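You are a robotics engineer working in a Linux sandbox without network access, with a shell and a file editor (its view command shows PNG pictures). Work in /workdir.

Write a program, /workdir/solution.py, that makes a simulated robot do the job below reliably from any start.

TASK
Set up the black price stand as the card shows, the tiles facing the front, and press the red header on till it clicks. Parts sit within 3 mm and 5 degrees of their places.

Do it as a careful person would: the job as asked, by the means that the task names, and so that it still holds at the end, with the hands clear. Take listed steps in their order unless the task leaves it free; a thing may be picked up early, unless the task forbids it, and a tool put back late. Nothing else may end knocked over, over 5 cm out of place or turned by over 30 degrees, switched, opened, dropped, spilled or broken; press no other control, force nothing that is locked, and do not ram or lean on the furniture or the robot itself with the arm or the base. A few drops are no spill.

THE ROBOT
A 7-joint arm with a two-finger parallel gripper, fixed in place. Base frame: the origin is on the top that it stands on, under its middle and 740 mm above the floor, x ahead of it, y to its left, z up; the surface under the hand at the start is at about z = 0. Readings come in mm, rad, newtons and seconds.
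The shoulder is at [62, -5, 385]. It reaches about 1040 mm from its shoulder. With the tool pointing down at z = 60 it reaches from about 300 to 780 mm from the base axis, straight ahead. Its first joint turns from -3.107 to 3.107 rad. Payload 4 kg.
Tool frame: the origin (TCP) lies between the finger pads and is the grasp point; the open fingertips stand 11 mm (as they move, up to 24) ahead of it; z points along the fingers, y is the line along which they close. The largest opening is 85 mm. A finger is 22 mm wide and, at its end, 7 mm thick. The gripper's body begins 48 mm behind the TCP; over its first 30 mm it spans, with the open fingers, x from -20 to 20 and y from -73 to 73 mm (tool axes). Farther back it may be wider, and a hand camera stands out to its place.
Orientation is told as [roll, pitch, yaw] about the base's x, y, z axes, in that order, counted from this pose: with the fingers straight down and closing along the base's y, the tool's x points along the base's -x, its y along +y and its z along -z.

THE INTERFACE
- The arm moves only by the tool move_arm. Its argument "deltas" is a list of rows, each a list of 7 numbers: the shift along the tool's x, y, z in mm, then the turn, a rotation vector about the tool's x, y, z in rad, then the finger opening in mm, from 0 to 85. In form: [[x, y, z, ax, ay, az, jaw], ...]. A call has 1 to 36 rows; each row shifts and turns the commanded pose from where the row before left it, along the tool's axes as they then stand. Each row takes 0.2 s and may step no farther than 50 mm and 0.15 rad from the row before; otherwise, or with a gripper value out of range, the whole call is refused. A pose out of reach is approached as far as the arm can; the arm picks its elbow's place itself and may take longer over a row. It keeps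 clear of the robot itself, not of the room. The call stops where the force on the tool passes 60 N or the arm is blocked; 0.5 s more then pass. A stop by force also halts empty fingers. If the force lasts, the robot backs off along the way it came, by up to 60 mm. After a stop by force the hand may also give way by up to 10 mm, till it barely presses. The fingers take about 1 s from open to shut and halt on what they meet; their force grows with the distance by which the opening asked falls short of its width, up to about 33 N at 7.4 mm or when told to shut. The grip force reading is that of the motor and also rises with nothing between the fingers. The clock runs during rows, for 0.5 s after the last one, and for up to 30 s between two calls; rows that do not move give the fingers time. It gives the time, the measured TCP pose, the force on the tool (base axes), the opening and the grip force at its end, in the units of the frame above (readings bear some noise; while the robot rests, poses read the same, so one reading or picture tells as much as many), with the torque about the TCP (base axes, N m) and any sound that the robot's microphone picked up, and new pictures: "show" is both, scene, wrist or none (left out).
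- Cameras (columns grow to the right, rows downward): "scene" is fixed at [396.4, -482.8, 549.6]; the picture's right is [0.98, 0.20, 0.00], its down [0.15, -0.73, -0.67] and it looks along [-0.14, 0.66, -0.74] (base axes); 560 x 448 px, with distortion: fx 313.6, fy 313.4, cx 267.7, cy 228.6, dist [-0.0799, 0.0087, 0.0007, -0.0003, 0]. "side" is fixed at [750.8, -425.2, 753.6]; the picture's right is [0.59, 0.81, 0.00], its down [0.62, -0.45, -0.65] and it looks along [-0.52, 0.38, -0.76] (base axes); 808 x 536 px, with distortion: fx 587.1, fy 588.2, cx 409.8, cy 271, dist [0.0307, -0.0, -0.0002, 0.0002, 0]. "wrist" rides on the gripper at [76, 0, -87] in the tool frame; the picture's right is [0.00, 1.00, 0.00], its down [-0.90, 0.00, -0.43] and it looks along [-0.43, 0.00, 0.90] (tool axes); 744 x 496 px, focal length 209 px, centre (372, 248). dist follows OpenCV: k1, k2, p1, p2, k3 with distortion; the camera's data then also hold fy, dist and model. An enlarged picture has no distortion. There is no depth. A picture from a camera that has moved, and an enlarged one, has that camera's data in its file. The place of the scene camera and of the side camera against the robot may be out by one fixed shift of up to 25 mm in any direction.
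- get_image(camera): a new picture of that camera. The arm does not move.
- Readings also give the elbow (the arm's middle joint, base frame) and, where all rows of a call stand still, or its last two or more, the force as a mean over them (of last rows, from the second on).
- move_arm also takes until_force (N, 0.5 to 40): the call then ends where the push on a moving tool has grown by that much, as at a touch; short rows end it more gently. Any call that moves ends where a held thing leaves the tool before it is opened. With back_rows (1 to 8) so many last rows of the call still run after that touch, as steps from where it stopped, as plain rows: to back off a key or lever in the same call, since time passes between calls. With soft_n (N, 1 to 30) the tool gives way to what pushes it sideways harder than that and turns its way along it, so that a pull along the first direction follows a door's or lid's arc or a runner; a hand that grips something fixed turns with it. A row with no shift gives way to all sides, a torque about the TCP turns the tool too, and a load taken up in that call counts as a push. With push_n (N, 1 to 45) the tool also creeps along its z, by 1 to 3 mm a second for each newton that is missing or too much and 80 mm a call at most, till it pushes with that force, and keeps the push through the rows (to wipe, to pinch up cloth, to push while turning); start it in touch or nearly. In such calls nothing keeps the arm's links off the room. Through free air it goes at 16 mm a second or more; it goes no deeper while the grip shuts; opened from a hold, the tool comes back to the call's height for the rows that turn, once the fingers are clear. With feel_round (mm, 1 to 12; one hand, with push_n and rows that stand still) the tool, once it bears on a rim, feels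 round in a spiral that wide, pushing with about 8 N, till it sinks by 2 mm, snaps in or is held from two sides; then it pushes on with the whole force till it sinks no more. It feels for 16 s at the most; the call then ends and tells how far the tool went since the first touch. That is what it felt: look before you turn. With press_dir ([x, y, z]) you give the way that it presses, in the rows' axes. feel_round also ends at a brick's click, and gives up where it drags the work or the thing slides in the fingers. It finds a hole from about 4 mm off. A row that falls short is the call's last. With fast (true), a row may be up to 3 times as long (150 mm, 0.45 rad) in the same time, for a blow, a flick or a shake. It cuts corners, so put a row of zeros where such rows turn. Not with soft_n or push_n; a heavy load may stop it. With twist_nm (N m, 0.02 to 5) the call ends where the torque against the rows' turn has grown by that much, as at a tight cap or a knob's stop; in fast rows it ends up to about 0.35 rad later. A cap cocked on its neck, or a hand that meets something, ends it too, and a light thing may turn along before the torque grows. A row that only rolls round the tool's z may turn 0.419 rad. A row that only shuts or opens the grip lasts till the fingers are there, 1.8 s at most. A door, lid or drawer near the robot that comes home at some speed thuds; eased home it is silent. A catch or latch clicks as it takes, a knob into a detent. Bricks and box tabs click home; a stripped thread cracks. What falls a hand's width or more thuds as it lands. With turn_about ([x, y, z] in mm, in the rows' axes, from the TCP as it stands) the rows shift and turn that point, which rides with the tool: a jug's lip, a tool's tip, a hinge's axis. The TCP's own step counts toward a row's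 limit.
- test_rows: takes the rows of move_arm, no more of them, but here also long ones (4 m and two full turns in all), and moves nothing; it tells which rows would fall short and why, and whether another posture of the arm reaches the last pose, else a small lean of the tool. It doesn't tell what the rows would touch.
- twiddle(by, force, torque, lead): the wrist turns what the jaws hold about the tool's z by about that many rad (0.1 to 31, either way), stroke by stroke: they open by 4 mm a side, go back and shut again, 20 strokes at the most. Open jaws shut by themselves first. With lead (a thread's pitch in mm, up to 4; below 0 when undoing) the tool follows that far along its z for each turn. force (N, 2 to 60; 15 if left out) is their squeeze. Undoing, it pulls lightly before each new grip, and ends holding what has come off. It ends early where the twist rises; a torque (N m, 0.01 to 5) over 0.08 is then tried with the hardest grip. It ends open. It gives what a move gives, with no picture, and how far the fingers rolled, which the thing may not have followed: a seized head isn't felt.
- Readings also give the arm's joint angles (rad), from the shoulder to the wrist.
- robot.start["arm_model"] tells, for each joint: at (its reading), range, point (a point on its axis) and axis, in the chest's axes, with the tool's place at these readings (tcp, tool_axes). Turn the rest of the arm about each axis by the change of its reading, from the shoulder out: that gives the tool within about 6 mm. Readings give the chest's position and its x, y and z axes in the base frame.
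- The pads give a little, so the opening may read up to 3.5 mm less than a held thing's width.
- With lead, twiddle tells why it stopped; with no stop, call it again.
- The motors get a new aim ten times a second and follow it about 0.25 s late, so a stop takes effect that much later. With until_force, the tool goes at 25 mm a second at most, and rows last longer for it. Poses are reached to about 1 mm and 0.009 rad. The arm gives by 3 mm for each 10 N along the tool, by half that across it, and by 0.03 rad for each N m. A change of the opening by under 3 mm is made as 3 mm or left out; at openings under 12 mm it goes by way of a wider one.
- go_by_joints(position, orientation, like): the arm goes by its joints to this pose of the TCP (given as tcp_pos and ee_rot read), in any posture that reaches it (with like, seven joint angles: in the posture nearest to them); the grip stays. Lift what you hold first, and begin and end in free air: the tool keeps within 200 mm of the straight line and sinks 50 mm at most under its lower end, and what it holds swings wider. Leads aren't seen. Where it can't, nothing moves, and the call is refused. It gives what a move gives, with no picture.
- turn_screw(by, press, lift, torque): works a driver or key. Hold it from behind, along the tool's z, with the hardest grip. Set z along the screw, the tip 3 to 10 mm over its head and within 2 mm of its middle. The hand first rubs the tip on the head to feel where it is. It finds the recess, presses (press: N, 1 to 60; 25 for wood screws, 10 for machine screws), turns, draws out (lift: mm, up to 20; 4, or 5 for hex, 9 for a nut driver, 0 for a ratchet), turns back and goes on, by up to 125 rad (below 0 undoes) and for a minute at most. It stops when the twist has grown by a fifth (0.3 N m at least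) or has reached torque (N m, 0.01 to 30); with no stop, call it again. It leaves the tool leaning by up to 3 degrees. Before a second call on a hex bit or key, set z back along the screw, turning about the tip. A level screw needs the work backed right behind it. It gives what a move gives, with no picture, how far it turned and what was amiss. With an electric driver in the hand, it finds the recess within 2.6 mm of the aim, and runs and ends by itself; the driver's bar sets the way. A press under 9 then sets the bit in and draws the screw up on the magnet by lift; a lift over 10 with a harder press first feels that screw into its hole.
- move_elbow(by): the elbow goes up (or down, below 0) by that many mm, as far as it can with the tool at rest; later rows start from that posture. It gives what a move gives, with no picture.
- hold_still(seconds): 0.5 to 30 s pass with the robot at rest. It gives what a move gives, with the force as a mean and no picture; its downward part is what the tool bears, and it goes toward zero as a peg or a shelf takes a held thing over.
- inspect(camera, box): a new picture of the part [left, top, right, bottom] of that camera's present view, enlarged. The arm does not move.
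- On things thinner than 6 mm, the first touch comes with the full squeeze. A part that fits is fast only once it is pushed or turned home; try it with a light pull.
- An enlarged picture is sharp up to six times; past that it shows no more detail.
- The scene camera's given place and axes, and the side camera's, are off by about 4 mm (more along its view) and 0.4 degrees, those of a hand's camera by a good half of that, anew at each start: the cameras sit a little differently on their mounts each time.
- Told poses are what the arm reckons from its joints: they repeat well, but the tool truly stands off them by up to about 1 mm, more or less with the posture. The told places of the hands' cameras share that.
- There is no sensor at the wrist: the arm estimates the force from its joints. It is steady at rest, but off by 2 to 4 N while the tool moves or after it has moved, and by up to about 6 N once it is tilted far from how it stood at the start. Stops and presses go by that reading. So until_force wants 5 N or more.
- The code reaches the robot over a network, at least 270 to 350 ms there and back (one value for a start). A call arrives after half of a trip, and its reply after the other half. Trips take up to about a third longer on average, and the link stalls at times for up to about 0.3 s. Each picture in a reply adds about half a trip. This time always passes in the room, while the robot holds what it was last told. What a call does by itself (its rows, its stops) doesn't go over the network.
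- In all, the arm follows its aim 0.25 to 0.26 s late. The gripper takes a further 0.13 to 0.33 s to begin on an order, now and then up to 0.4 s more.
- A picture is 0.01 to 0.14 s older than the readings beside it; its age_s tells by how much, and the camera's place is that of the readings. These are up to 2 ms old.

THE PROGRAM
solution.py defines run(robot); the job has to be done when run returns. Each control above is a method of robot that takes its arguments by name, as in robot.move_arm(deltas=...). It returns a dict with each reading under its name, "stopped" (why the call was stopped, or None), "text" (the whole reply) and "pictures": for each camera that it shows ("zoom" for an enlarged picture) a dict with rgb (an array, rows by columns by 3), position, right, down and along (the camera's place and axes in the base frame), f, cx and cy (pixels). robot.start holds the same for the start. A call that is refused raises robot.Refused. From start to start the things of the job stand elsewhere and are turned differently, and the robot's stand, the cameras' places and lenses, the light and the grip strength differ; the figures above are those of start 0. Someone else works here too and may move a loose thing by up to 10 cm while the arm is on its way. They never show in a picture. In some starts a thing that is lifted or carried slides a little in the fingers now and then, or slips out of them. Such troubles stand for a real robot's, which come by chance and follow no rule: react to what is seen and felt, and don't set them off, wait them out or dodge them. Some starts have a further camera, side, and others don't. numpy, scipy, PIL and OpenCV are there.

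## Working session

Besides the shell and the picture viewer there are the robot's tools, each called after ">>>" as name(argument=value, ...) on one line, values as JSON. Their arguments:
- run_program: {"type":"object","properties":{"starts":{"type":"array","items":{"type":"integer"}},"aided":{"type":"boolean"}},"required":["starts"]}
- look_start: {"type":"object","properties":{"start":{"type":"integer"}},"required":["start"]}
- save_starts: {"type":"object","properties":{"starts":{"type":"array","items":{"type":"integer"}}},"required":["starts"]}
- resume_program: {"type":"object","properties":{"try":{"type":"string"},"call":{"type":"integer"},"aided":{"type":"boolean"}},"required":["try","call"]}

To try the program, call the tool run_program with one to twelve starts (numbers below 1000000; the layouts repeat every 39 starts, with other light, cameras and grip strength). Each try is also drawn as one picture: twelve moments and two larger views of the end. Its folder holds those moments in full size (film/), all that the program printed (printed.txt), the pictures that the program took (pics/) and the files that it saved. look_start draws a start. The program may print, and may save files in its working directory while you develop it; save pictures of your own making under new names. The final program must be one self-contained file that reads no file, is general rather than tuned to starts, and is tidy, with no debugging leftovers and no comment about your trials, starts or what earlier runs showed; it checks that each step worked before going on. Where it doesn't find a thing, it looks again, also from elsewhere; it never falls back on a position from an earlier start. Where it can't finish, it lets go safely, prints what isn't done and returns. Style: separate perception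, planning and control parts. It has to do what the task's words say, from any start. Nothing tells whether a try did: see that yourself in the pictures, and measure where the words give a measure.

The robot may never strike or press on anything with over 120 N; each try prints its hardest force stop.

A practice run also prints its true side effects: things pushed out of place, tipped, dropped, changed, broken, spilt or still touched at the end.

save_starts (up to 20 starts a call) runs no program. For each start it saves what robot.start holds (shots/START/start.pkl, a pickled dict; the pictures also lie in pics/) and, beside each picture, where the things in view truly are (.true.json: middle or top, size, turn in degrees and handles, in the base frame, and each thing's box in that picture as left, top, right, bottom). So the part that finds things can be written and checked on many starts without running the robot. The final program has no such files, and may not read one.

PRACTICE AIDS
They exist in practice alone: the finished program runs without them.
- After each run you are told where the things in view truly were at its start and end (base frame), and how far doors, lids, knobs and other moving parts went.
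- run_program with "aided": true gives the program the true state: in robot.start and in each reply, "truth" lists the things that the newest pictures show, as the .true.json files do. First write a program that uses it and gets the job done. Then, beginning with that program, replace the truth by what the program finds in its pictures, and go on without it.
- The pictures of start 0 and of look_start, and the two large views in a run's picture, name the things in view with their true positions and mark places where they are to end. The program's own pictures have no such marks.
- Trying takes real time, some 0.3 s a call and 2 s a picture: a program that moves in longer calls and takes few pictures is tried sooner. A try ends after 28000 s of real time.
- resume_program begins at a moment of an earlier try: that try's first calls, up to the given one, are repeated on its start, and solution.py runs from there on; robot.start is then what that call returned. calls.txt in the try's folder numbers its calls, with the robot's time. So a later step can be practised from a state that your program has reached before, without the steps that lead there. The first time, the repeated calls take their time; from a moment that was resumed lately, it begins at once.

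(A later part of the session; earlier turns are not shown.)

>>> run_program(starts=[210,212,205,207,199,202,198,215], aided=true)

```text
start 210: the program ran to its end; ended at 1227 s after 408 calls; force stops 0; side effects: none; picture: runs/041_start210/film.png
truly, at the start (base frame, mm): price stand middle [381.0, 316.0, 42.0], turned -3.0 degrees; currency tile middle [596.0, 329.0, 39.0], turned 179.0 degrees; number two tile middle [670.0, 407.0, 39.0], turned 179.0 degrees; number six tile middle [163.0, 325.0, 39.0], turned 147.0 degrees; number two tile middle [59.0, 297.0, 39.0], turned 147.0 degrees; sale header middle [345.0, 189.0, 18.0], turned -152.0 degrees; number four tile middle [103.0, 364.0, 39.0], turned 147.0 degrees; tile holder middle [111.0, 311.0, 9.0], turned 147.0 degrees; number nine tile middle [120.0, 257.0, 39.0], turned 147.0 degrees
truly, at the end (base frame, mm): price stand middle [382.0, 317.0, 42.0], turned -4.0 degrees; currency tile middle [313.0, 321.0, 43.0], turned -4.0 degrees; number two tile middle [359.0, 318.0, 43.0], turned -3.0 degrees; number six tile middle [405.0, 315.0, 43.0], turned -3.0 degrees; number two tile middle [451.0, 312.0, 43.0], turned -4.0 degrees; sale header middle [382.0, 317.0, 92.0], turned 176.0 degrees; price change card middle [465.0, -2.0, 133.0], turned -179.0 degrees; number nine tile middle [120.0, 258.0, 39.0], turned 147.0 degrees; number nine tile middle [598.0, 409.0, 39.0], turned 179.0 degrees; tile holder middle [111.0, 311.0, 9.0], turned 147.0 degrees; number four tile middle [103.0, 364.0, 39.0], turned 147.0 degrees; tile holder middle [633.0, 368.0, 9.0], turned 179.0 degrees; number three tile middle [668.0, 327.0, 39.0], turned 179.0 degrees
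Trying again, as the tile slipped out of the fingers.
Trying again, as the tile slipped out of the fingers.
Trying again, as the tile slipped out of the fingers.
Trying again, as the tile slipped out of the fingers.
Trying again, as the header slipped out of the fingers.
The price stand is set up as the card shows, and the header has clicked on.
calls 406 cpu 244 MB 577 GOOD 0.8 mm 1 deg

start 212: the program ran to its end; ended at 990 s after 362 calls; force stops 0; side effects: none; picture: runs/041_start212/film.png
truly, at the start (base frame, mm): price stand middle [385.0, -207.0, 42.0], turned 162.0 degrees; currency tile middle [631.0, -160.0, 39.0], turned 171.0 degrees; number two tile middle [715.0, -93.0, 39.0], turned 171.0 degrees; number six tile middle [174.0, -175.0, 39.0], turned -169.0 degrees; number two tile middle [119.0, -267.0, 39.0], turned -169.0 degrees; sale header middle [366.0, -320.0, 18.0], turned -180.0 degrees; number nine tile middle [644.0, -82.0, 39.0], turned 171.0 degrees; tile holder middle [673.0, -127.0, 9.0], turned 171.0 degrees; number three tile middle [702.0, -172.0, 39.0], turned 171.0 degrees
truly, at the end (base frame, mm): price stand middle [385.0, -207.0, 42.0], turned 162.0 degrees; currency tile middle [450.0, -229.0, 43.0], turned 162.0 degrees; number two tile middle [319.0, -186.0, 43.0], turned 162.0 degrees; number six tile middle [362.0, -200.0, 43.0], turned 162.0 degrees; number two tile middle [406.0, -214.0, 43.0], turned 162.0 degrees; sale header middle [385.0, -207.0, 92.0], turned 162.0 degrees; number nine tile middle [190.0, -253.0, 39.0], turned -169.0 degrees; number nine tile middle [644.0, -82.0, 39.0], turned 171.0 degrees; tile holder middle [673.0, -127.0, 9.0], turned 171.0 degrees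; tile holder middle [147.0, -221.0, 9.0], turned -169.0 degrees; number three tile middle [702.0, -172.0, 39.0], turned 171.0 degrees; number four tile middle [104.0, -188.0, 39.0], turned -169.0 degrees; price change card middle [351.0, -481.0, 133.0], turned 173.0 degrees
Trying again, as the tile slipped out of the fingers.
Trying again, as the tile slipped out of the fingers.
Trying again, as the tile slipped out of the fingers.
Trying again, as the tile slipped out of the fingers.
Trying again, as the tile slipped out of the fingers.
Trying again, as the header slipped out of the fingers.
The price stand is set up as the card shows, and the header has clicked on.
calls 362 cpu 164 MB 445 GOOD 1.1 mm 0 deg

start 205: the program ran to its end; ended at 710 s after 278 calls; force stops 0; side effects: none; picture: runs/041_start205/film.png
truly, at the start (base frame, mm): price stand middle [463.0, 111.0, 42.0], turned 40.0 degrees; currency tile middle [319.0, -67.0, 39.0], turned 76.0 degrees; number two tile middle [380.0, -156.0, 39.0], turned 76.0 degrees; number six tile middle [638.0, 208.0, 39.0], turned 35.0 degrees; number two tile middle [650.0, 315.0, 39.0], turned 35.0 degrees; sale header middle [431.0, 210.0, 18.0], turned 47.0 degrees; number nine tile middle [591.0, 273.0, 39.0], turned 35.0 degrees; price change card middle [267.0, 276.0, 133.0], turned 47.0 degrees; number four tile middle [697.0, 250.0, 39.0], turned 35.0 degrees; tile holder middle [644.0, 261.0, 9.0], turned 35.0 degrees
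truly, at the end (base frame, mm): price stand middle [463.0, 111.0, 42.0], turned 40.0 degrees; currency tile middle [410.0, 67.0, 43.0], turned 40.0 degrees; number two tile middle [516.0, 155.0, 43.0], turned 40.0 degrees; number six tile middle [481.0, 127.0, 43.0], turned 40.0 degrees; number two tile middle [446.0, 97.0, 43.0], turned 40.0 degrees; sale header middle [463.0, 111.0, 92.0], turned 40.0 degrees; number nine tile middle [397.0, -85.0, 39.0], turned 76.0 degrees; number nine tile middle [591.0, 273.0, 39.0], turned 35.0 degrees; tile holder middle [349.0, -111.0, 9.0], turned 76.0 degrees; tile holder middle [644.0, 261.0, 9.0], turned 35.0 degrees; number four tile middle [696.0, 249.0, 39.0], turned 35.0 degrees; number three tile middle [302.0, -137.0, 39.0], turned 76.0 degrees; price change card middle [267.0, 276.0, 133.0], turned 47.0 degrees
Trying again, as the tile slipped out of the fingers.
Trying again, as the tile slipped out of the fingers.
Trying again, as the tile slipped out of the fingers.
Trying again, as the tile slipped out of the fingers.
Trying again, as the header is not where it was.
The price stand is set up as the card shows, and the header has clicked on.
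calls 278 cpu 72 MB 522 GOOD 1.3 mm 0 deg

start 207: the program ran to its end; ended at 1230 s after 410 calls; force stops 0; side effects: none; picture: runs/041_start207/film.png
truly, at the start (base frame, mm): price stand middle [403.0, -255.0, 42.0], turned -2.0 degrees; currency tile middle [619.0, -434.0, 39.0], turned -175.0 degrees; number two tile middle [683.0, -348.0, 39.0], turned -175.0 degrees; number six tile middle [107.0, -215.0, 39.0], turned 158.0 degrees; number two tile middle [10.0, -263.0, 39.0], turned 158.0 degrees; sale header middle [334.0, -372.0, 11.0], turned 7.0 degrees; price change card middle [330.0, -552.0, 133.0], turned 177.0 degrees; number nine tile middle [77.0, -289.0, 39.0], turned 158.0 degrees; tile holder middle [58.0, -239.0, 9.0], turned 158.0 degrees; number four tile middle [40.0, -189.0, 39.0], turned 158.0 degrees
truly, at the end (base frame, mm): price stand middle [401.0, -263.0, 42.0], turned 1.0 degrees; currency tile middle [332.0, -264.0, 43.0], turned 1.0 degrees; number two tile middle [378.0, -263.0, 43.0], turned 1.0 degrees; number six tile middle [424.0, -262.0, 43.0], turned 1.0 degrees; number two tile middle [470.0, -261.0, 43.0], turned 1.0 degrees; sale header middle [401.0, -263.0, 92.0], turned 1.0 degrees; price change card middle [330.0, -552.0, 133.0], turned 177.0 degrees; number nine tile middle [611.0, -355.0, 39.0], turned -174.0 degrees; tile holder middle [651.0, -391.0, 9.0], turned -174.0 degrees; number three tile middle [690.0, -427.0, 39.0], turned -174.0 degrees; number nine tile middle [77.0, -289.0, 39.0], turned 158.0 degrees; tile holder middle [58.0, -239.0, 9.0], turned 158.0 degrees; number four tile middle [40.0, -189.0, 39.0], turned 158.0 degrees
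Trying again, as the tile slipped out of the fingers.
Trying again, as the tile slipped out of the fingers.
Trying again, as the tile slipped out of the fingers.
Trying again, as the tile slipped out of the fingers.
Trying again, as the hand fell short: stopped in row 1: the force on the tool changed by as much as was asked; the commanded pose now lies on the row's line, as far along as the tool got.
Trying again, as the header slipped out of the fingers.
Trying again, as the stand is not where it was.
Trying again, as the stand was not found again.
The price stand is set up as the card shows, and the header has clicked on.
calls 410 cpu 247 MB 472 GOOD 0.8 mm 0 deg

start 199: the program ran to its end; ended at 918 s after 323 calls; force stops 0; side effects: none; picture: runs/041_start199/film.png
truly, at the start (base frame, mm): price stand middle [521.0, 121.0, 42.0], turned -146.0 degrees; currency tile middle [741.0, 231.0, 39.0], turned -106.0 degrees; number two tile middle [684.0, 323.0, 39.0], turned -106.0 degrees; number six tile middle [292.0, -36.0, 39.0], turned -115.0 degrees; number two tile middle [333.0, -135.0, 39.0], turned -115.0 degrees; sale header middle [589.0, 55.0, 18.0], turned -132.0 degrees; number nine tile middle [664.0, 254.0, 39.0], turned -106.0 degrees; tile holder middle [713.0, 277.0, 9.0], turned -106.0 degrees; number three tile middle [761.0, 300.0, 39.0], turned -106.0 degrees
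truly, at the end (base frame, mm): price stand middle [521.0, 121.0, 42.0], turned -146.0 degrees; currency tile middle [579.0, 160.0, 43.0], turned -146.0 degrees; number two tile middle [541.0, 134.0, 43.0], turned -146.0 degrees; number six tile middle [502.0, 109.0, 43.0], turned -146.0 degrees; number two tile middle [464.0, 83.0, 43.0], turned -146.0 degrees; sale header middle [521.0, 121.0, 92.0], turned 34.0 degrees; number nine tile middle [664.0, 253.0, 39.0], turned -105.0 degrees; tile holder middle [713.0, 277.0, 9.0], turned -106.0 degrees; number nine tile middle [364.0, -70.0, 39.0], turned -116.0 degrees; price change card middle [705.0, -42.0, 133.0], turned -131.0 degrees; number three tile middle [761.0, 300.0, 39.0], turned -106.0 degrees; tile holder middle [312.0, -85.0, 9.0], turned -115.0 degrees; number four tile middle [261.0, -101.0, 39.0], turned -115.0 degrees
Trying again, as the tile slipped out of the fingers.
Trying again, as the tile slipped out of the fingers.
Trying again, as the tile is not where it was.
Trying again, as the tile slipped out of the fingers.
Trying again, as the tile slipped out of the fingers.
Trying again, as the header slipped out of the fingers.
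Trying again, as the header is not where it was.
The price stand is set up as the card shows, and the header has clicked on.
calls 323 cpu 116 MB 518 GOOD 0.9 mm 0 deg

start 202: the program ran to its end; ended at 903 s after 321 calls; force stops 0; side effects: none; picture: runs/041_start202/film.png
truly, at the start (base frame, mm): price stand middle [565.0, -175.0, 42.0], turned 147.0 degrees; currency tile middle [650.0, -396.0, 39.0], turned 135.0 degrees; number two tile middle [758.0, -392.0, 39.0], turned 135.0 degrees; number six tile middle [491.0, 57.0, 39.0], turned 145.0 degrees; number two tile middle [386.0, 32.0, 39.0], turned 145.0 degrees; sale header middle [455.0, -266.0, 18.0], turned 137.0 degrees; price change card middle [397.0, -401.0, 133.0], turned 134.0 degrees; number nine tile middle [445.0, -9.0, 39.0], turned 145.0 degrees; number nine tile middle [707.0, -340.0, 39.0], turned 135.0 degrees; tile holder middle [438.0, 45.0, 9.0], turned 145.0 degrees; number four tile middle [431.0, 98.0, 39.0], turned 145.0 degrees; tile holder middle [704.0, -394.0, 9.0], turned 135.0 degrees; number three tile middle [701.0, -448.0, 39.0], turned 135.0 degrees
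truly, at the end (base frame, mm): price stand middle [565.0, -175.0, 42.0], turned 147.0 degrees; currency tile middle [622.0, -213.0, 43.0], turned 147.0 degrees; number two tile middle [583.0, -187.0, 43.0], turned 147.0 degrees; number six tile middle [545.0, -162.0, 43.0], turned 147.0 degrees; number two tile middle [507.0, -137.0, 43.0], turned 147.0 degrees; sale header middle [565.0, -175.0, 92.0], turned 147.0 degrees; number nine tile middle [443.0, -10.0, 39.0], turned 145.0 degrees; number nine tile middle [707.0, -340.0, 39.0], turned 135.0 degrees; tile holder middle [437.0, 43.0, 9.0], turned 145.0 degrees; number four tile middle [430.0, 96.0, 39.0], turned 145.0 degrees; tile holder middle [704.0, -394.0, 9.0], turned 135.0 degrees; price change card middle [397.0, -401.0, 133.0], turned 134.0 degrees; number three tile middle [701.0, -448.0, 39.0], turned 135.0 degrees
Trying again, as the tile slipped out of the fingers.
Trying again, as the tile slipped out of the fingers.
Trying again, as the tile slipped out of the fingers.
Trying again, as the tile slipped out of the fingers.
Trying again, as the header slipped out of the fingers.
The price stand is set up as the card shows, and the header has clicked on.
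calls 321 cpu 177 MB 582 GOOD 1.4 mm 0 deg

start 198: the program ran to its end; ended at 781 s after 290 calls; force stops 0; side effects: none; picture: runs/041_start198/film.png
truly, at the start (base frame, mm): price stand middle [291.0, -268.0, 42.0], turned -159.0 degrees; currency tile middle [520.0, -331.0, 39.0], turned -145.0 degrees; number two tile middle [533.0, -224.0, 39.0], turned -145.0 degrees; number six tile middle [97.0, -159.0, 39.0], turned 173.0 degrees; number two tile middle [16.0, -229.0, 39.0], turned 173.0 degrees; sale header middle [250.0, -380.0, 18.0], turned 180.0 degrees; price change card middle [298.0, -527.0, 133.0], turned 173.0 degrees; number nine tile middle [87.0, -238.0, 39.0], turned 173.0 degrees; number nine tile middle [474.0, -266.0, 39.0], turned -145.0 degrees; tile holder middle [56.0, -194.0, 9.0], turned 173.0 degrees
truly, at the end (base frame, mm): price stand middle [291.0, -268.0, 42.0], turned -159.0 degrees; currency tile middle [356.0, -243.0, 43.0], turned -159.0 degrees; number two tile middle [226.0, -292.0, 43.0], turned -159.0 degrees; number six tile middle [269.0, -276.0, 43.0], turned -159.0 degrees; number two tile middle [312.0, -260.0, 43.0], turned -159.0 degrees; sale header middle [291.0, -268.0, 92.0], turned 21.0 degrees; number nine tile middle [474.0, -266.0, 39.0], turned -145.0 degrees; tile holder middle [526.0, -277.0, 9.0], turned -145.0 degrees; number three tile middle [579.0, -289.0, 39.0], turned -145.0 degrees; number nine tile middle [87.0, -238.0, 39.0], turned 173.0 degrees; tile holder middle [56.0, -194.0, 9.0], turned 173.0 degrees; number four tile middle [26.0, -150.0, 39.0], turned 173.0 degrees; price change card middle [298.0, -527.0, 133.0], turned 173.0 degrees
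Trying again, as the tile slipped out of the fingers.
Trying again, as the tile slipped out of the fingers.
Trying again, as the tile slipped out of the fingers.
Trying again, as the tile slipped out of the fingers.
Trying again, as the tile slipped out of the fingers.
Trying again, as the header is not where it was.
The price stand is set up as the card shows, and the header has clicked on.
calls 290 cpu 69 MB 529 GOOD 0.9 mm 0 deg

start 215: the program ran to its end; ended at 1084 s after 379 calls; force stops 0; side effects: none; picture: runs/041_start215/film.png
truly, at the start (base frame, mm): price stand middle [249.0, 457.0, 42.0], turned -87.0 degrees; currency tile middle [208.0, 658.0, 39.0], turned -117.0 degrees; number two tile middle [169.0, 758.0, 39.0], turned -117.0 degrees; number six tile middle [250.0, 174.0, 39.0], turned -82.0 degrees; number two tile middle [339.0, 114.0, 39.0], turned -82.0 degrees; sale header middle [350.0, 487.0, 18.0], turned -86.0 degrees; price change card middle [529.0, 538.0, 133.0], turned -96.0 degrees; number nine tile middle [329.0, 185.0, 39.0], turned -82.0 degrees; tile holder middle [294.0, 144.0, 9.0], turned -82.0 degrees; number four tile middle [259.0, 103.0, 39.0], turned -82.0 degrees; number three tile middle [241.0, 722.0, 39.0], turned -117.0 degrees; number nine tile middle [137.0, 694.0, 39.0], turned -117.0 degrees; tile holder middle [189.0, 708.0, 9.0], turned -117.0 degrees
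truly, at the end (base frame, mm): price stand middle [249.0, 457.0, 42.0], turned -87.0 degrees; currency tile middle [246.0, 526.0, 43.0], turned -87.0 degrees; number two tile middle [248.0, 480.0, 43.0], turned -87.0 degrees; number six tile middle [250.0, 435.0, 43.0], turned -87.0 degrees; number two tile middle [252.0, 389.0, 43.0], turned 93.0 degrees; sale header middle [249.0, 457.0, 92.0], turned -87.0 degrees; number nine tile middle [327.0, 185.0, 39.0], turned -82.0 degrees; tile holder middle [292.0, 144.0, 9.0], turned -82.0 degrees; number nine tile middle [137.0, 694.0, 39.0], turned -117.0 degrees; number four tile middle [257.0, 102.0, 39.0], turned -82.0 degrees; number three tile middle [241.0, 722.0, 39.0], turned -117.0 degrees; price change card middle [529.0, 538.0, 133.0], turned -96.0 degrees; tile holder middle [189.0, 708.0, 9.0], turned -117.0 degrees
Trying again, as the tile slipped out of the fingers.
Trying again, as the tile slipped out of the fingers.
Trying again, as the tile slipped out of the fingers.
Trying again, as the tile is not where it was.
Trying again, as the tile slipped out of the fingers.
Trying again, as the header is not where it was.
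The price stand is set up as the card shows, and the header has clicked on.
calls 379 cpu 246 MB 461 BAD 1.1 mm 180 deg
```

```bash
cd /workdir && ls && ls src dev && wc -l src/* && cat build.sh && ls runs | tail -20
```

```text
__pycache__
build.sh
dev
mont.py
old
pics
runs
shots
solution.py
src
start0
tmp
tr.sh
ts.sh
dev:
base.py
cardview.py
cardview2.py
clean.py
collect.py
e1.py
e2.py
e3.py
edit.py
ev.py
ex.py
inhand.py
kin.py
layouts.py
meas.py
mk_hand.py
oldsol.py
recorder.py
show.py
stats.py
survey.py
t10.py
t11.py
t12.py
t2.py
t3.py
t4.py
t5.py
t6.py
t7.py
t8.py
t9.py
t_c38.py
t_card.py
t_conf.py
t_edge.py
t_faces.py
t_firm.py
t_ghost.py
t_hand.py
t_hand2.py
t_hand3.py
t_hand4.py
t_hand5.py
t_hand6.py
t_merit.py
t_plan.py
t_pole.py
t_red.py
t_red2.py
t_redshare.py
t_tumbled.py
t_tumbled2.py
t_x.py
t_zoom.py
world.py
x_drop.py
x_hem.py
x_lose.py
x_pole.py
x_quit.py
x_refuse.py
x_slide.py

src:
1_geometry.py
2_perception.py
3_planning.py
4_control.py
5_job.py
  310 src/1_geometry.py
  746 src/2_perception.py
  409 src/3_planning.py
   77 src/4_control.py
  397 src/5_job.py
 1939 total
#!/bin/bash
cd /workdir
cat src/[0-9]_*.py > solution.py
cp solution.py dev/clean.py
if [ -n "$1" ]; then cat dev/recorder.py >> solution.py; fi
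if [ -n "$2" ]; then cat $2 >> solution.py; fi
python3 -m py_compile solution.py && wc -l dev/clean.py | cut -d' ' -f1
040_start205
040_start206
040_start207
040_start208
040_start209
040_start210
040_start211
040_start212
040_start213
040_start214
040_start215
040_start216
041_start198
041_start199
041_start202
041_start205
041_start207
041_start210
041_start212
041_start215
```

```bash
cd /workdir && cat src/0_*.py src/1_*.py
```

```text
"""Set up the price stand as the card shows and press the red header on.

The program has five parts: geometry (frames, boxes, the things' shapes), perception (finding,
measuring and reading things in pictures), planning (postures, routes, viewpoints, grasps),
control (the arm's calls) and the job itself. Lengths are in mm, angles in rad, and a pose is a
4 x 4 matrix in the robot's base frame.
"""
import itertools
from contextlib import suppress
from dataclasses import dataclass, field

import cv2
import numpy as np
from scipy.spatial.transform import Rotation

# ======================================================================================
# Geometry
# ======================================================================================

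X, Y, Z = np.eye(3)
inverse = np.linalg.inv
POINTING_DOWN = np.diag([-1.0, 1.0, -1.0, 1.0])
SIGNS = np.array(list(itertools.product((-1.0, 1.0), repeat=3)))


class Trouble(Exception):
    """A step that did not work."""


class Refusal(Trouble):
    """A call that the robot did not take."""


def frame(origin=(0, 0, 0), turn=(0, 0, 0)):
    pose = np.eye(4)
    pose[:3, :3] = Rotation.from_rotvec(turn).as_matrix()
    pose[:3, 3] = origin
    return pose


def frame_of_axes(origin, x, y, z):
    pose = np.eye(4)
    pose[:3] = np.column_stack([x, y, z, origin])
    return pose


def level(x, y, yaw, z=0.0):
    return frame((x, y, z), yaw * Z)


def raised(pose, height):
    return frame(height * Z) @ pose


def carry(pose, points):
    return points @ pose[:3, :3].T + pose[:3, 3]


def unit(vectors):
    return vectors / np.maximum(np.linalg.norm(vectors, axis=-1, keepdims=True), 1e-9)


def heading(angle):
    return np.array([np.cos(angle), np.sin(angle), 0.0])


def apart(a, b):
    """The distance and the angle between two poses."""
    turn = Rotation.from_matrix(a[:3, :3].T @ b[:3, :3])
    return np.linalg.norm(a[:3, 3] - b[:3, 3]), turn.magnitude()


def ramp(value, zero, one):
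    return np.clip((value - zero) / (one - zero), 0.0, 1.0)


HALF_TURN = frame(turn=np.pi * Z)


class Boxes:
    """A set of oriented boxes, for collisions and for lines of sight."""

    def __init__(self, frames=(), halves=()):
        self.frames = np.reshape(frames, (-1, 4, 4))
        self.halves = np.reshape(halves, (-1, 3))

    @classmethod
    def spanning(cls, *spans):
        """Boxes along the axes, each given as (x0, x1, y0, y1, z0, z1)."""
        spans = np.reshape(spans, (-1, 3, 2)).astype(float)
        return cls([frame(span.mean(1)) for span in spans], np.ptp(spans, axis=2) / 2)

    @classmethod
    def bar(cls, start, end, across, half_across, half_thick):
        """A bar from start to end whose width lies along the direction `across`."""
        start, end = np.asarray(start, float), np.asarray(end, float)
        z = unit(end - start)
        x = unit(across - z * (across @ z))
        pose = frame_of_axes((start + end) / 2, x, np.cross(z, x), z)
        return cls([pose], [half_across, half_thick, np.linalg.norm(end - start) / 2 + half_thick])

    def __add__(self, other):
        return Boxes(np.concatenate([self.frames, other.frames]),
                     np.concatenate([self.halves, other.halves]))

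    def at(self, pose):
        return Boxes(pose @ self.frames, self.halves)

    def grown(self, by):
        return Boxes(self.frames, self.halves + by)

    def corners(self):
        return np.concatenate([carry(f, SIGNS * h) for f, h in zip(self.frames, self.halves)])

    def contain(self, points):
        inside = np.zeros(points.shape[:-1], bool)
        for back, half in zip(inverse(self.frames), self.halves):
            inside |= (np.abs(carry(back, points)) < half).all(-1)
        return inside

    def hide(self, points, eyes):
        """Whether a box lies between each point and its eye."""
        hidden = np.zeros(np.broadcast_shapes(points.shape, np.shape(eyes))[:-1], bool)
        for back, half in zip(inverse(self.frames), self.halves):
            start = carry(back, points)
            way = carry(back, eyes) - start
            way = np.where(np.abs(way) < 1e-6, 1e-6, way)
            one, two = (-half - start) / way, (half - start) / way
            enter, leave = np.minimum(one, two).max(-1), np.maximum(one, two).min(-1)
            hidden |= np.maximum(enter, 0) < np.minimum(leave, 1)
        return hidden

    def gap_to(self, other):
        return self.clearance(other.frames[None], other.halves)[0]

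    def clearance(self, frames, halves, most=40.0):
        """For each row of `frames` (rows, boxes, 4, 4), a lower bound of its gap to these boxes."""
        rows, count = frames.shape[:2]
        gaps = np.full(rows, most)
        frames, halves = frames.reshape(-1, 4, 4), np.tile(halves, (rows, 1))
        radii = np.linalg.norm(halves, axis=1)
        for back, half in zip(inverse(self.frames), self.halves):
            centres = carry(back, frames[:, :3, 3])
            near = np.flatnonzero((np.abs(centres) - half).max(1) - radii < most)
            axes = (back[:3, :3] @ frames[near, :3, :3]).transpose(0, 2, 1)
            own = np.broadcast_to(np.eye(3), axes.shape)
            crossed = np.cross(axes[:, :, None], own[:, None]).reshape(-1, 9, 3)
            ways = unit(np.concatenate([own, axes, crossed], axis=1))
            spread = np.abs(ways @ axes.transpose(0, 2, 1)) @ halves[near, :, None]
            gap = np.abs(ways @ centres[near, :, None]) - spread
            gap = gap[..., 0] - np.abs(ways) @ half
            gap[np.linalg.norm(ways, axis=2) < 0.5] = -np.inf
            np.minimum.at(gaps, near // count, gap.max(1))
        return gaps


def box_edges(boxes):
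    """Each edge as (start, end, normal of one face, normal of the other)."""
    edges = []
    for pose, half in zip(boxes.frames, boxes.halves):
        axes = pose[:3, :3].T
        for k, i, j in itertools.product(range(3), (-1, 1), (-1, 1)):
            a, b = (k + 1) % 3, (k + 2) % 3
            middle = pose[:3, 3] + i * half[a] * axes[a] + j * half[b] * axes[b]
            reach = half[k] * axes[k]
            edges.append((middle - reach, middle + reach, i * axes[a], j * axes[b]))
    return edges


def drawn_edges(plane, x0, x1, y0, y1):
    """The sides of a rectangle in the x-y plane of the pose `plane`."""
    ring = carry(plane, np.array([(x0, y0, 0), (x1, y0, 0), (x1, y1, 0), (x0, y1, 0)], float))
    return [(ring[i - 1], ring[i], plane[:3, 2], plane[:3, 2]) for i in range(4)]


@dataclass(eq=False)
class Shape:
    """A thing's solid boxes, and its edges as short pieces of five points, each with the normals
    of its two faces and the width of its bevel."""
    solids: Boxes
    pieces: np.ndarray
    faces: np.ndarray
    bevels: np.ndarray

    @classmethod
    def of(cls, solids, edges=None, piece=12.0, bevel=0.0):
        """The shape of these solids, with their own edges or with the given ones."""
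        pieces, faces = [], []
        for start, end, one, two in box_edges(solids) if edges is None else edges:
            length = np.linalg.norm(end - start)
            count = max(2, round(length / piece))
            steps = np.linspace(1.5, length - 1.5, 5 * count)[:, None]
            pieces += list((start + steps * unit(end - start)).reshape(count, 5, 3))
            faces += [(one, two)] * count
        return cls(solids, np.array(pieces), np.array(faces), np.full(len(pieces), bevel))

    def with_parts(self, parts):
        """This shape and others, given as (shape, pose), as one."""
        parts = [(self, np.eye(4)), *parts]
        return Shape(sum((shape.solids.at(pose) for shape, pose in parts), Boxes()),
                     np.concatenate([carry(pose, shape.pieces) for shape, pose in parts]),
                     np.concatenate([shape.faces @ pose[:3, :3].T for shape, pose in parts]),
                     np.concatenate([shape.bevels for shape, _ in parts]))


# Every thing has its length along x and shows its front towards -y. Tiles and the header have
# their origin in their middle; the stand, the holders and the card have it under their middle.

TILE = Shape.of(Boxes.spanning((-20, 20, -7, 7, -30, 30)), piece=8.0, bevel=0.8)
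TILE_FACE = frame((0, -7, 4), np.pi / 2 * X)
TILE_TOP = frame(30 * Z)

HEADER = Shape.of(Boxes.spanning((-114, 114, -11, 11, -18, 18)), bevel=1.0)
HEADER_UNDERSIDE = frame(-18 * Z, np.pi * X)

STAND_TOP, POST_X, PEG_TOP = 28.0, 104.0, 84.0
SLOTS = [frame((x, 0, 43)) for x in (-69, -23, 23, 69)]
HEADER_SEAT = frame(92 * Z)
STAND_FRONT = frame((0, -37.5, 14), np.pi / 2 * X)
STAND_BODY = Boxes.spanning((-120, 120, -37.5, 37.5, 0, STAND_TOP),
                            (-112, -96, -10, 10, STAND_TOP, 74), (96, 112, -10, 10, STAND_TOP, 74))
STAND_PEGS = Boxes.spanning((-108, -100, -4, 4, 74, PEG_TOP), (100, 108, -4, 4, 74, PEG_TOP))
STAND = Shape.of(STAND_BODY + STAND_PEGS, box_edges(STAND_BODY) + [
    edge for slot in SLOTS
    for edge in drawn_edges(frame((slot[0, 3], 0, STAND_TOP)), -21.8, 21.8, -8.8, 8.8)[1::2]])

HOLDER_TOP = 18.0
HOLDER = Shape.of(Boxes.spanning((-70, 70, -62.5, 62.5, 0, HOLDER_TOP)))
POCKETS = [frame((x, y, 39)) for x in (-36, 36) for y in (-40, 40)]

CARD_FACE = frame(-92 * Y, np.radians(62) * X)
CARD_SHEET, CARD_TITLE = (-213, 213, 0, 305), (-213, 213, 262, 305)
CARD_BANNER, CARD_PLINTH = (-159.5, 159.5, 163, 205.5), (-171, 171, 37, 75.5)
CARD_POSTS = [(-157.5, -138.5, 75.5, 163), (138.5, 157.5, 75.5, 163)]
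CARD_CELLS = [CARD_FACE @ frame((x, 117.6, 0)) for x in (-99.7, -33.2, 33.2, 99.7)]
CARD = Shape.of(Boxes.spanning(CARD_SHEET + (-30, 0)).at(CARD_FACE)
                + Boxes.spanning((-170, 170, 0, 97, 0, 170), (-213, 213, -80, 97, 0, 5)),
                [edge for area in (CARD_SHEET, CARD_TITLE, CARD_BANNER, CARD_PLINTH, *CARD_POSTS)
                 for edge in drawn_edges(CARD_FACE, *area)], piece=20.0)

TABLE = Boxes.spanning((-2000, 2000, -2000, 2000, -100, 0))
ROBOT_BASE = Boxes.spanning((-95, 118, -130, 215, 64, 100), (-95, 100, -75, 150, 0, 64),
                            (14, 106, -50, 50, 100, 430), (-92, -28, 138, 202, 100, 1200))
SHOULDER, MAST = np.array([60.0, 0.0, 385.0]), np.array([-60.0, 170.0])


def fingertip(opening):
    """How far the fingertips stand ahead of the TCP; the fingers swing on links of 57 mm."""
    return np.sqrt(57.4 ** 2 - (opening / 2 - 5.5) ** 2) - 32.9


def pad_boxes(opening):
    """The end of one finger, in the tool's frame."""
    gap, tip = opening / 2, fingertip(opening)
    return Boxes.spanning((-11, 11, gap, gap + 7, tip - 38, tip),
                          (-8, 8, gap + 7, gap + 14, tip - 45, tip - 3))


def hand_boxes(opening):
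    """The hand in the tool's frame: fingers, their links, palm, wrist and camera."""
    gap, tip = opening / 2, fingertip(opening)
    crank = (0, 57 + opening / 17, -64 - opening / 4)
    finger = (pad_boxes(opening) + Boxes.spanning((-15, 15, gap + 1, gap + 24, tip - 54, tip - 38))
              + Boxes.bar((0, gap + 25.7, tip - 51), crank, X, 14, 7)
              + Boxes.bar((0, gap + 7.7, tip - 44.5), (0, 13.2, -77.5), X, 19.5, 6))
    return finger + finger.at(HALF_TURN) + Boxes.spanning(
        (-20, 20, -22, 22, -66, -48), (-20, 20, -62, 62, -95, -64), (-38, 38, -38, 38, -140, -88),
        (-57, -37, -15, 15, -122, -86), (-45, 45, -45, 45, -350, -140), (40, 90, -52, 52, -175, -135))


HAND_CAMERA = Boxes.spanning((38, 102, -15, 15, -128, -84))


@dataclass(eq=False)
class Thing:
    """A thing of the job: where it is, what carries it and which signs it shows."""
    name: str
    shape: Shape
    pose: np.ndarray
    carrier: "Thing" = None
    glyphs: list = field(default_factory=list)
    is_found: bool = False
    is_read: bool = False

    @property
    def boxes(self):
        return self.shape.solids.at(self.pose)

    @property
    def place(self):
        return self.pose[:3, 3]

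    def lose(self):
        """Its place no longer counts as known."""
        self.carrier, self.is_found = None, False


def boxes_of(things):
    return sum((thing.boxes for thing in things), Boxes())


def lowest(shape, pose):
    return shape.solids.at(pose).corners()[:, 2].min()


def top_of(thing):
    """A level frame on a box-shaped thing, over its middle."""
    along = thing.pose[:3, int(abs(thing.pose[2, 0]) > 0.7)]
    height = 1 / (np.abs(thing.pose[2, :3]) / thing.shape.solids.halves[0]).max()
    return level(*thing.place[:2], np.arctan2(along[1], along[0]), thing.place[2] + height)cat: 'src/0_*.py': No such file or directory
```

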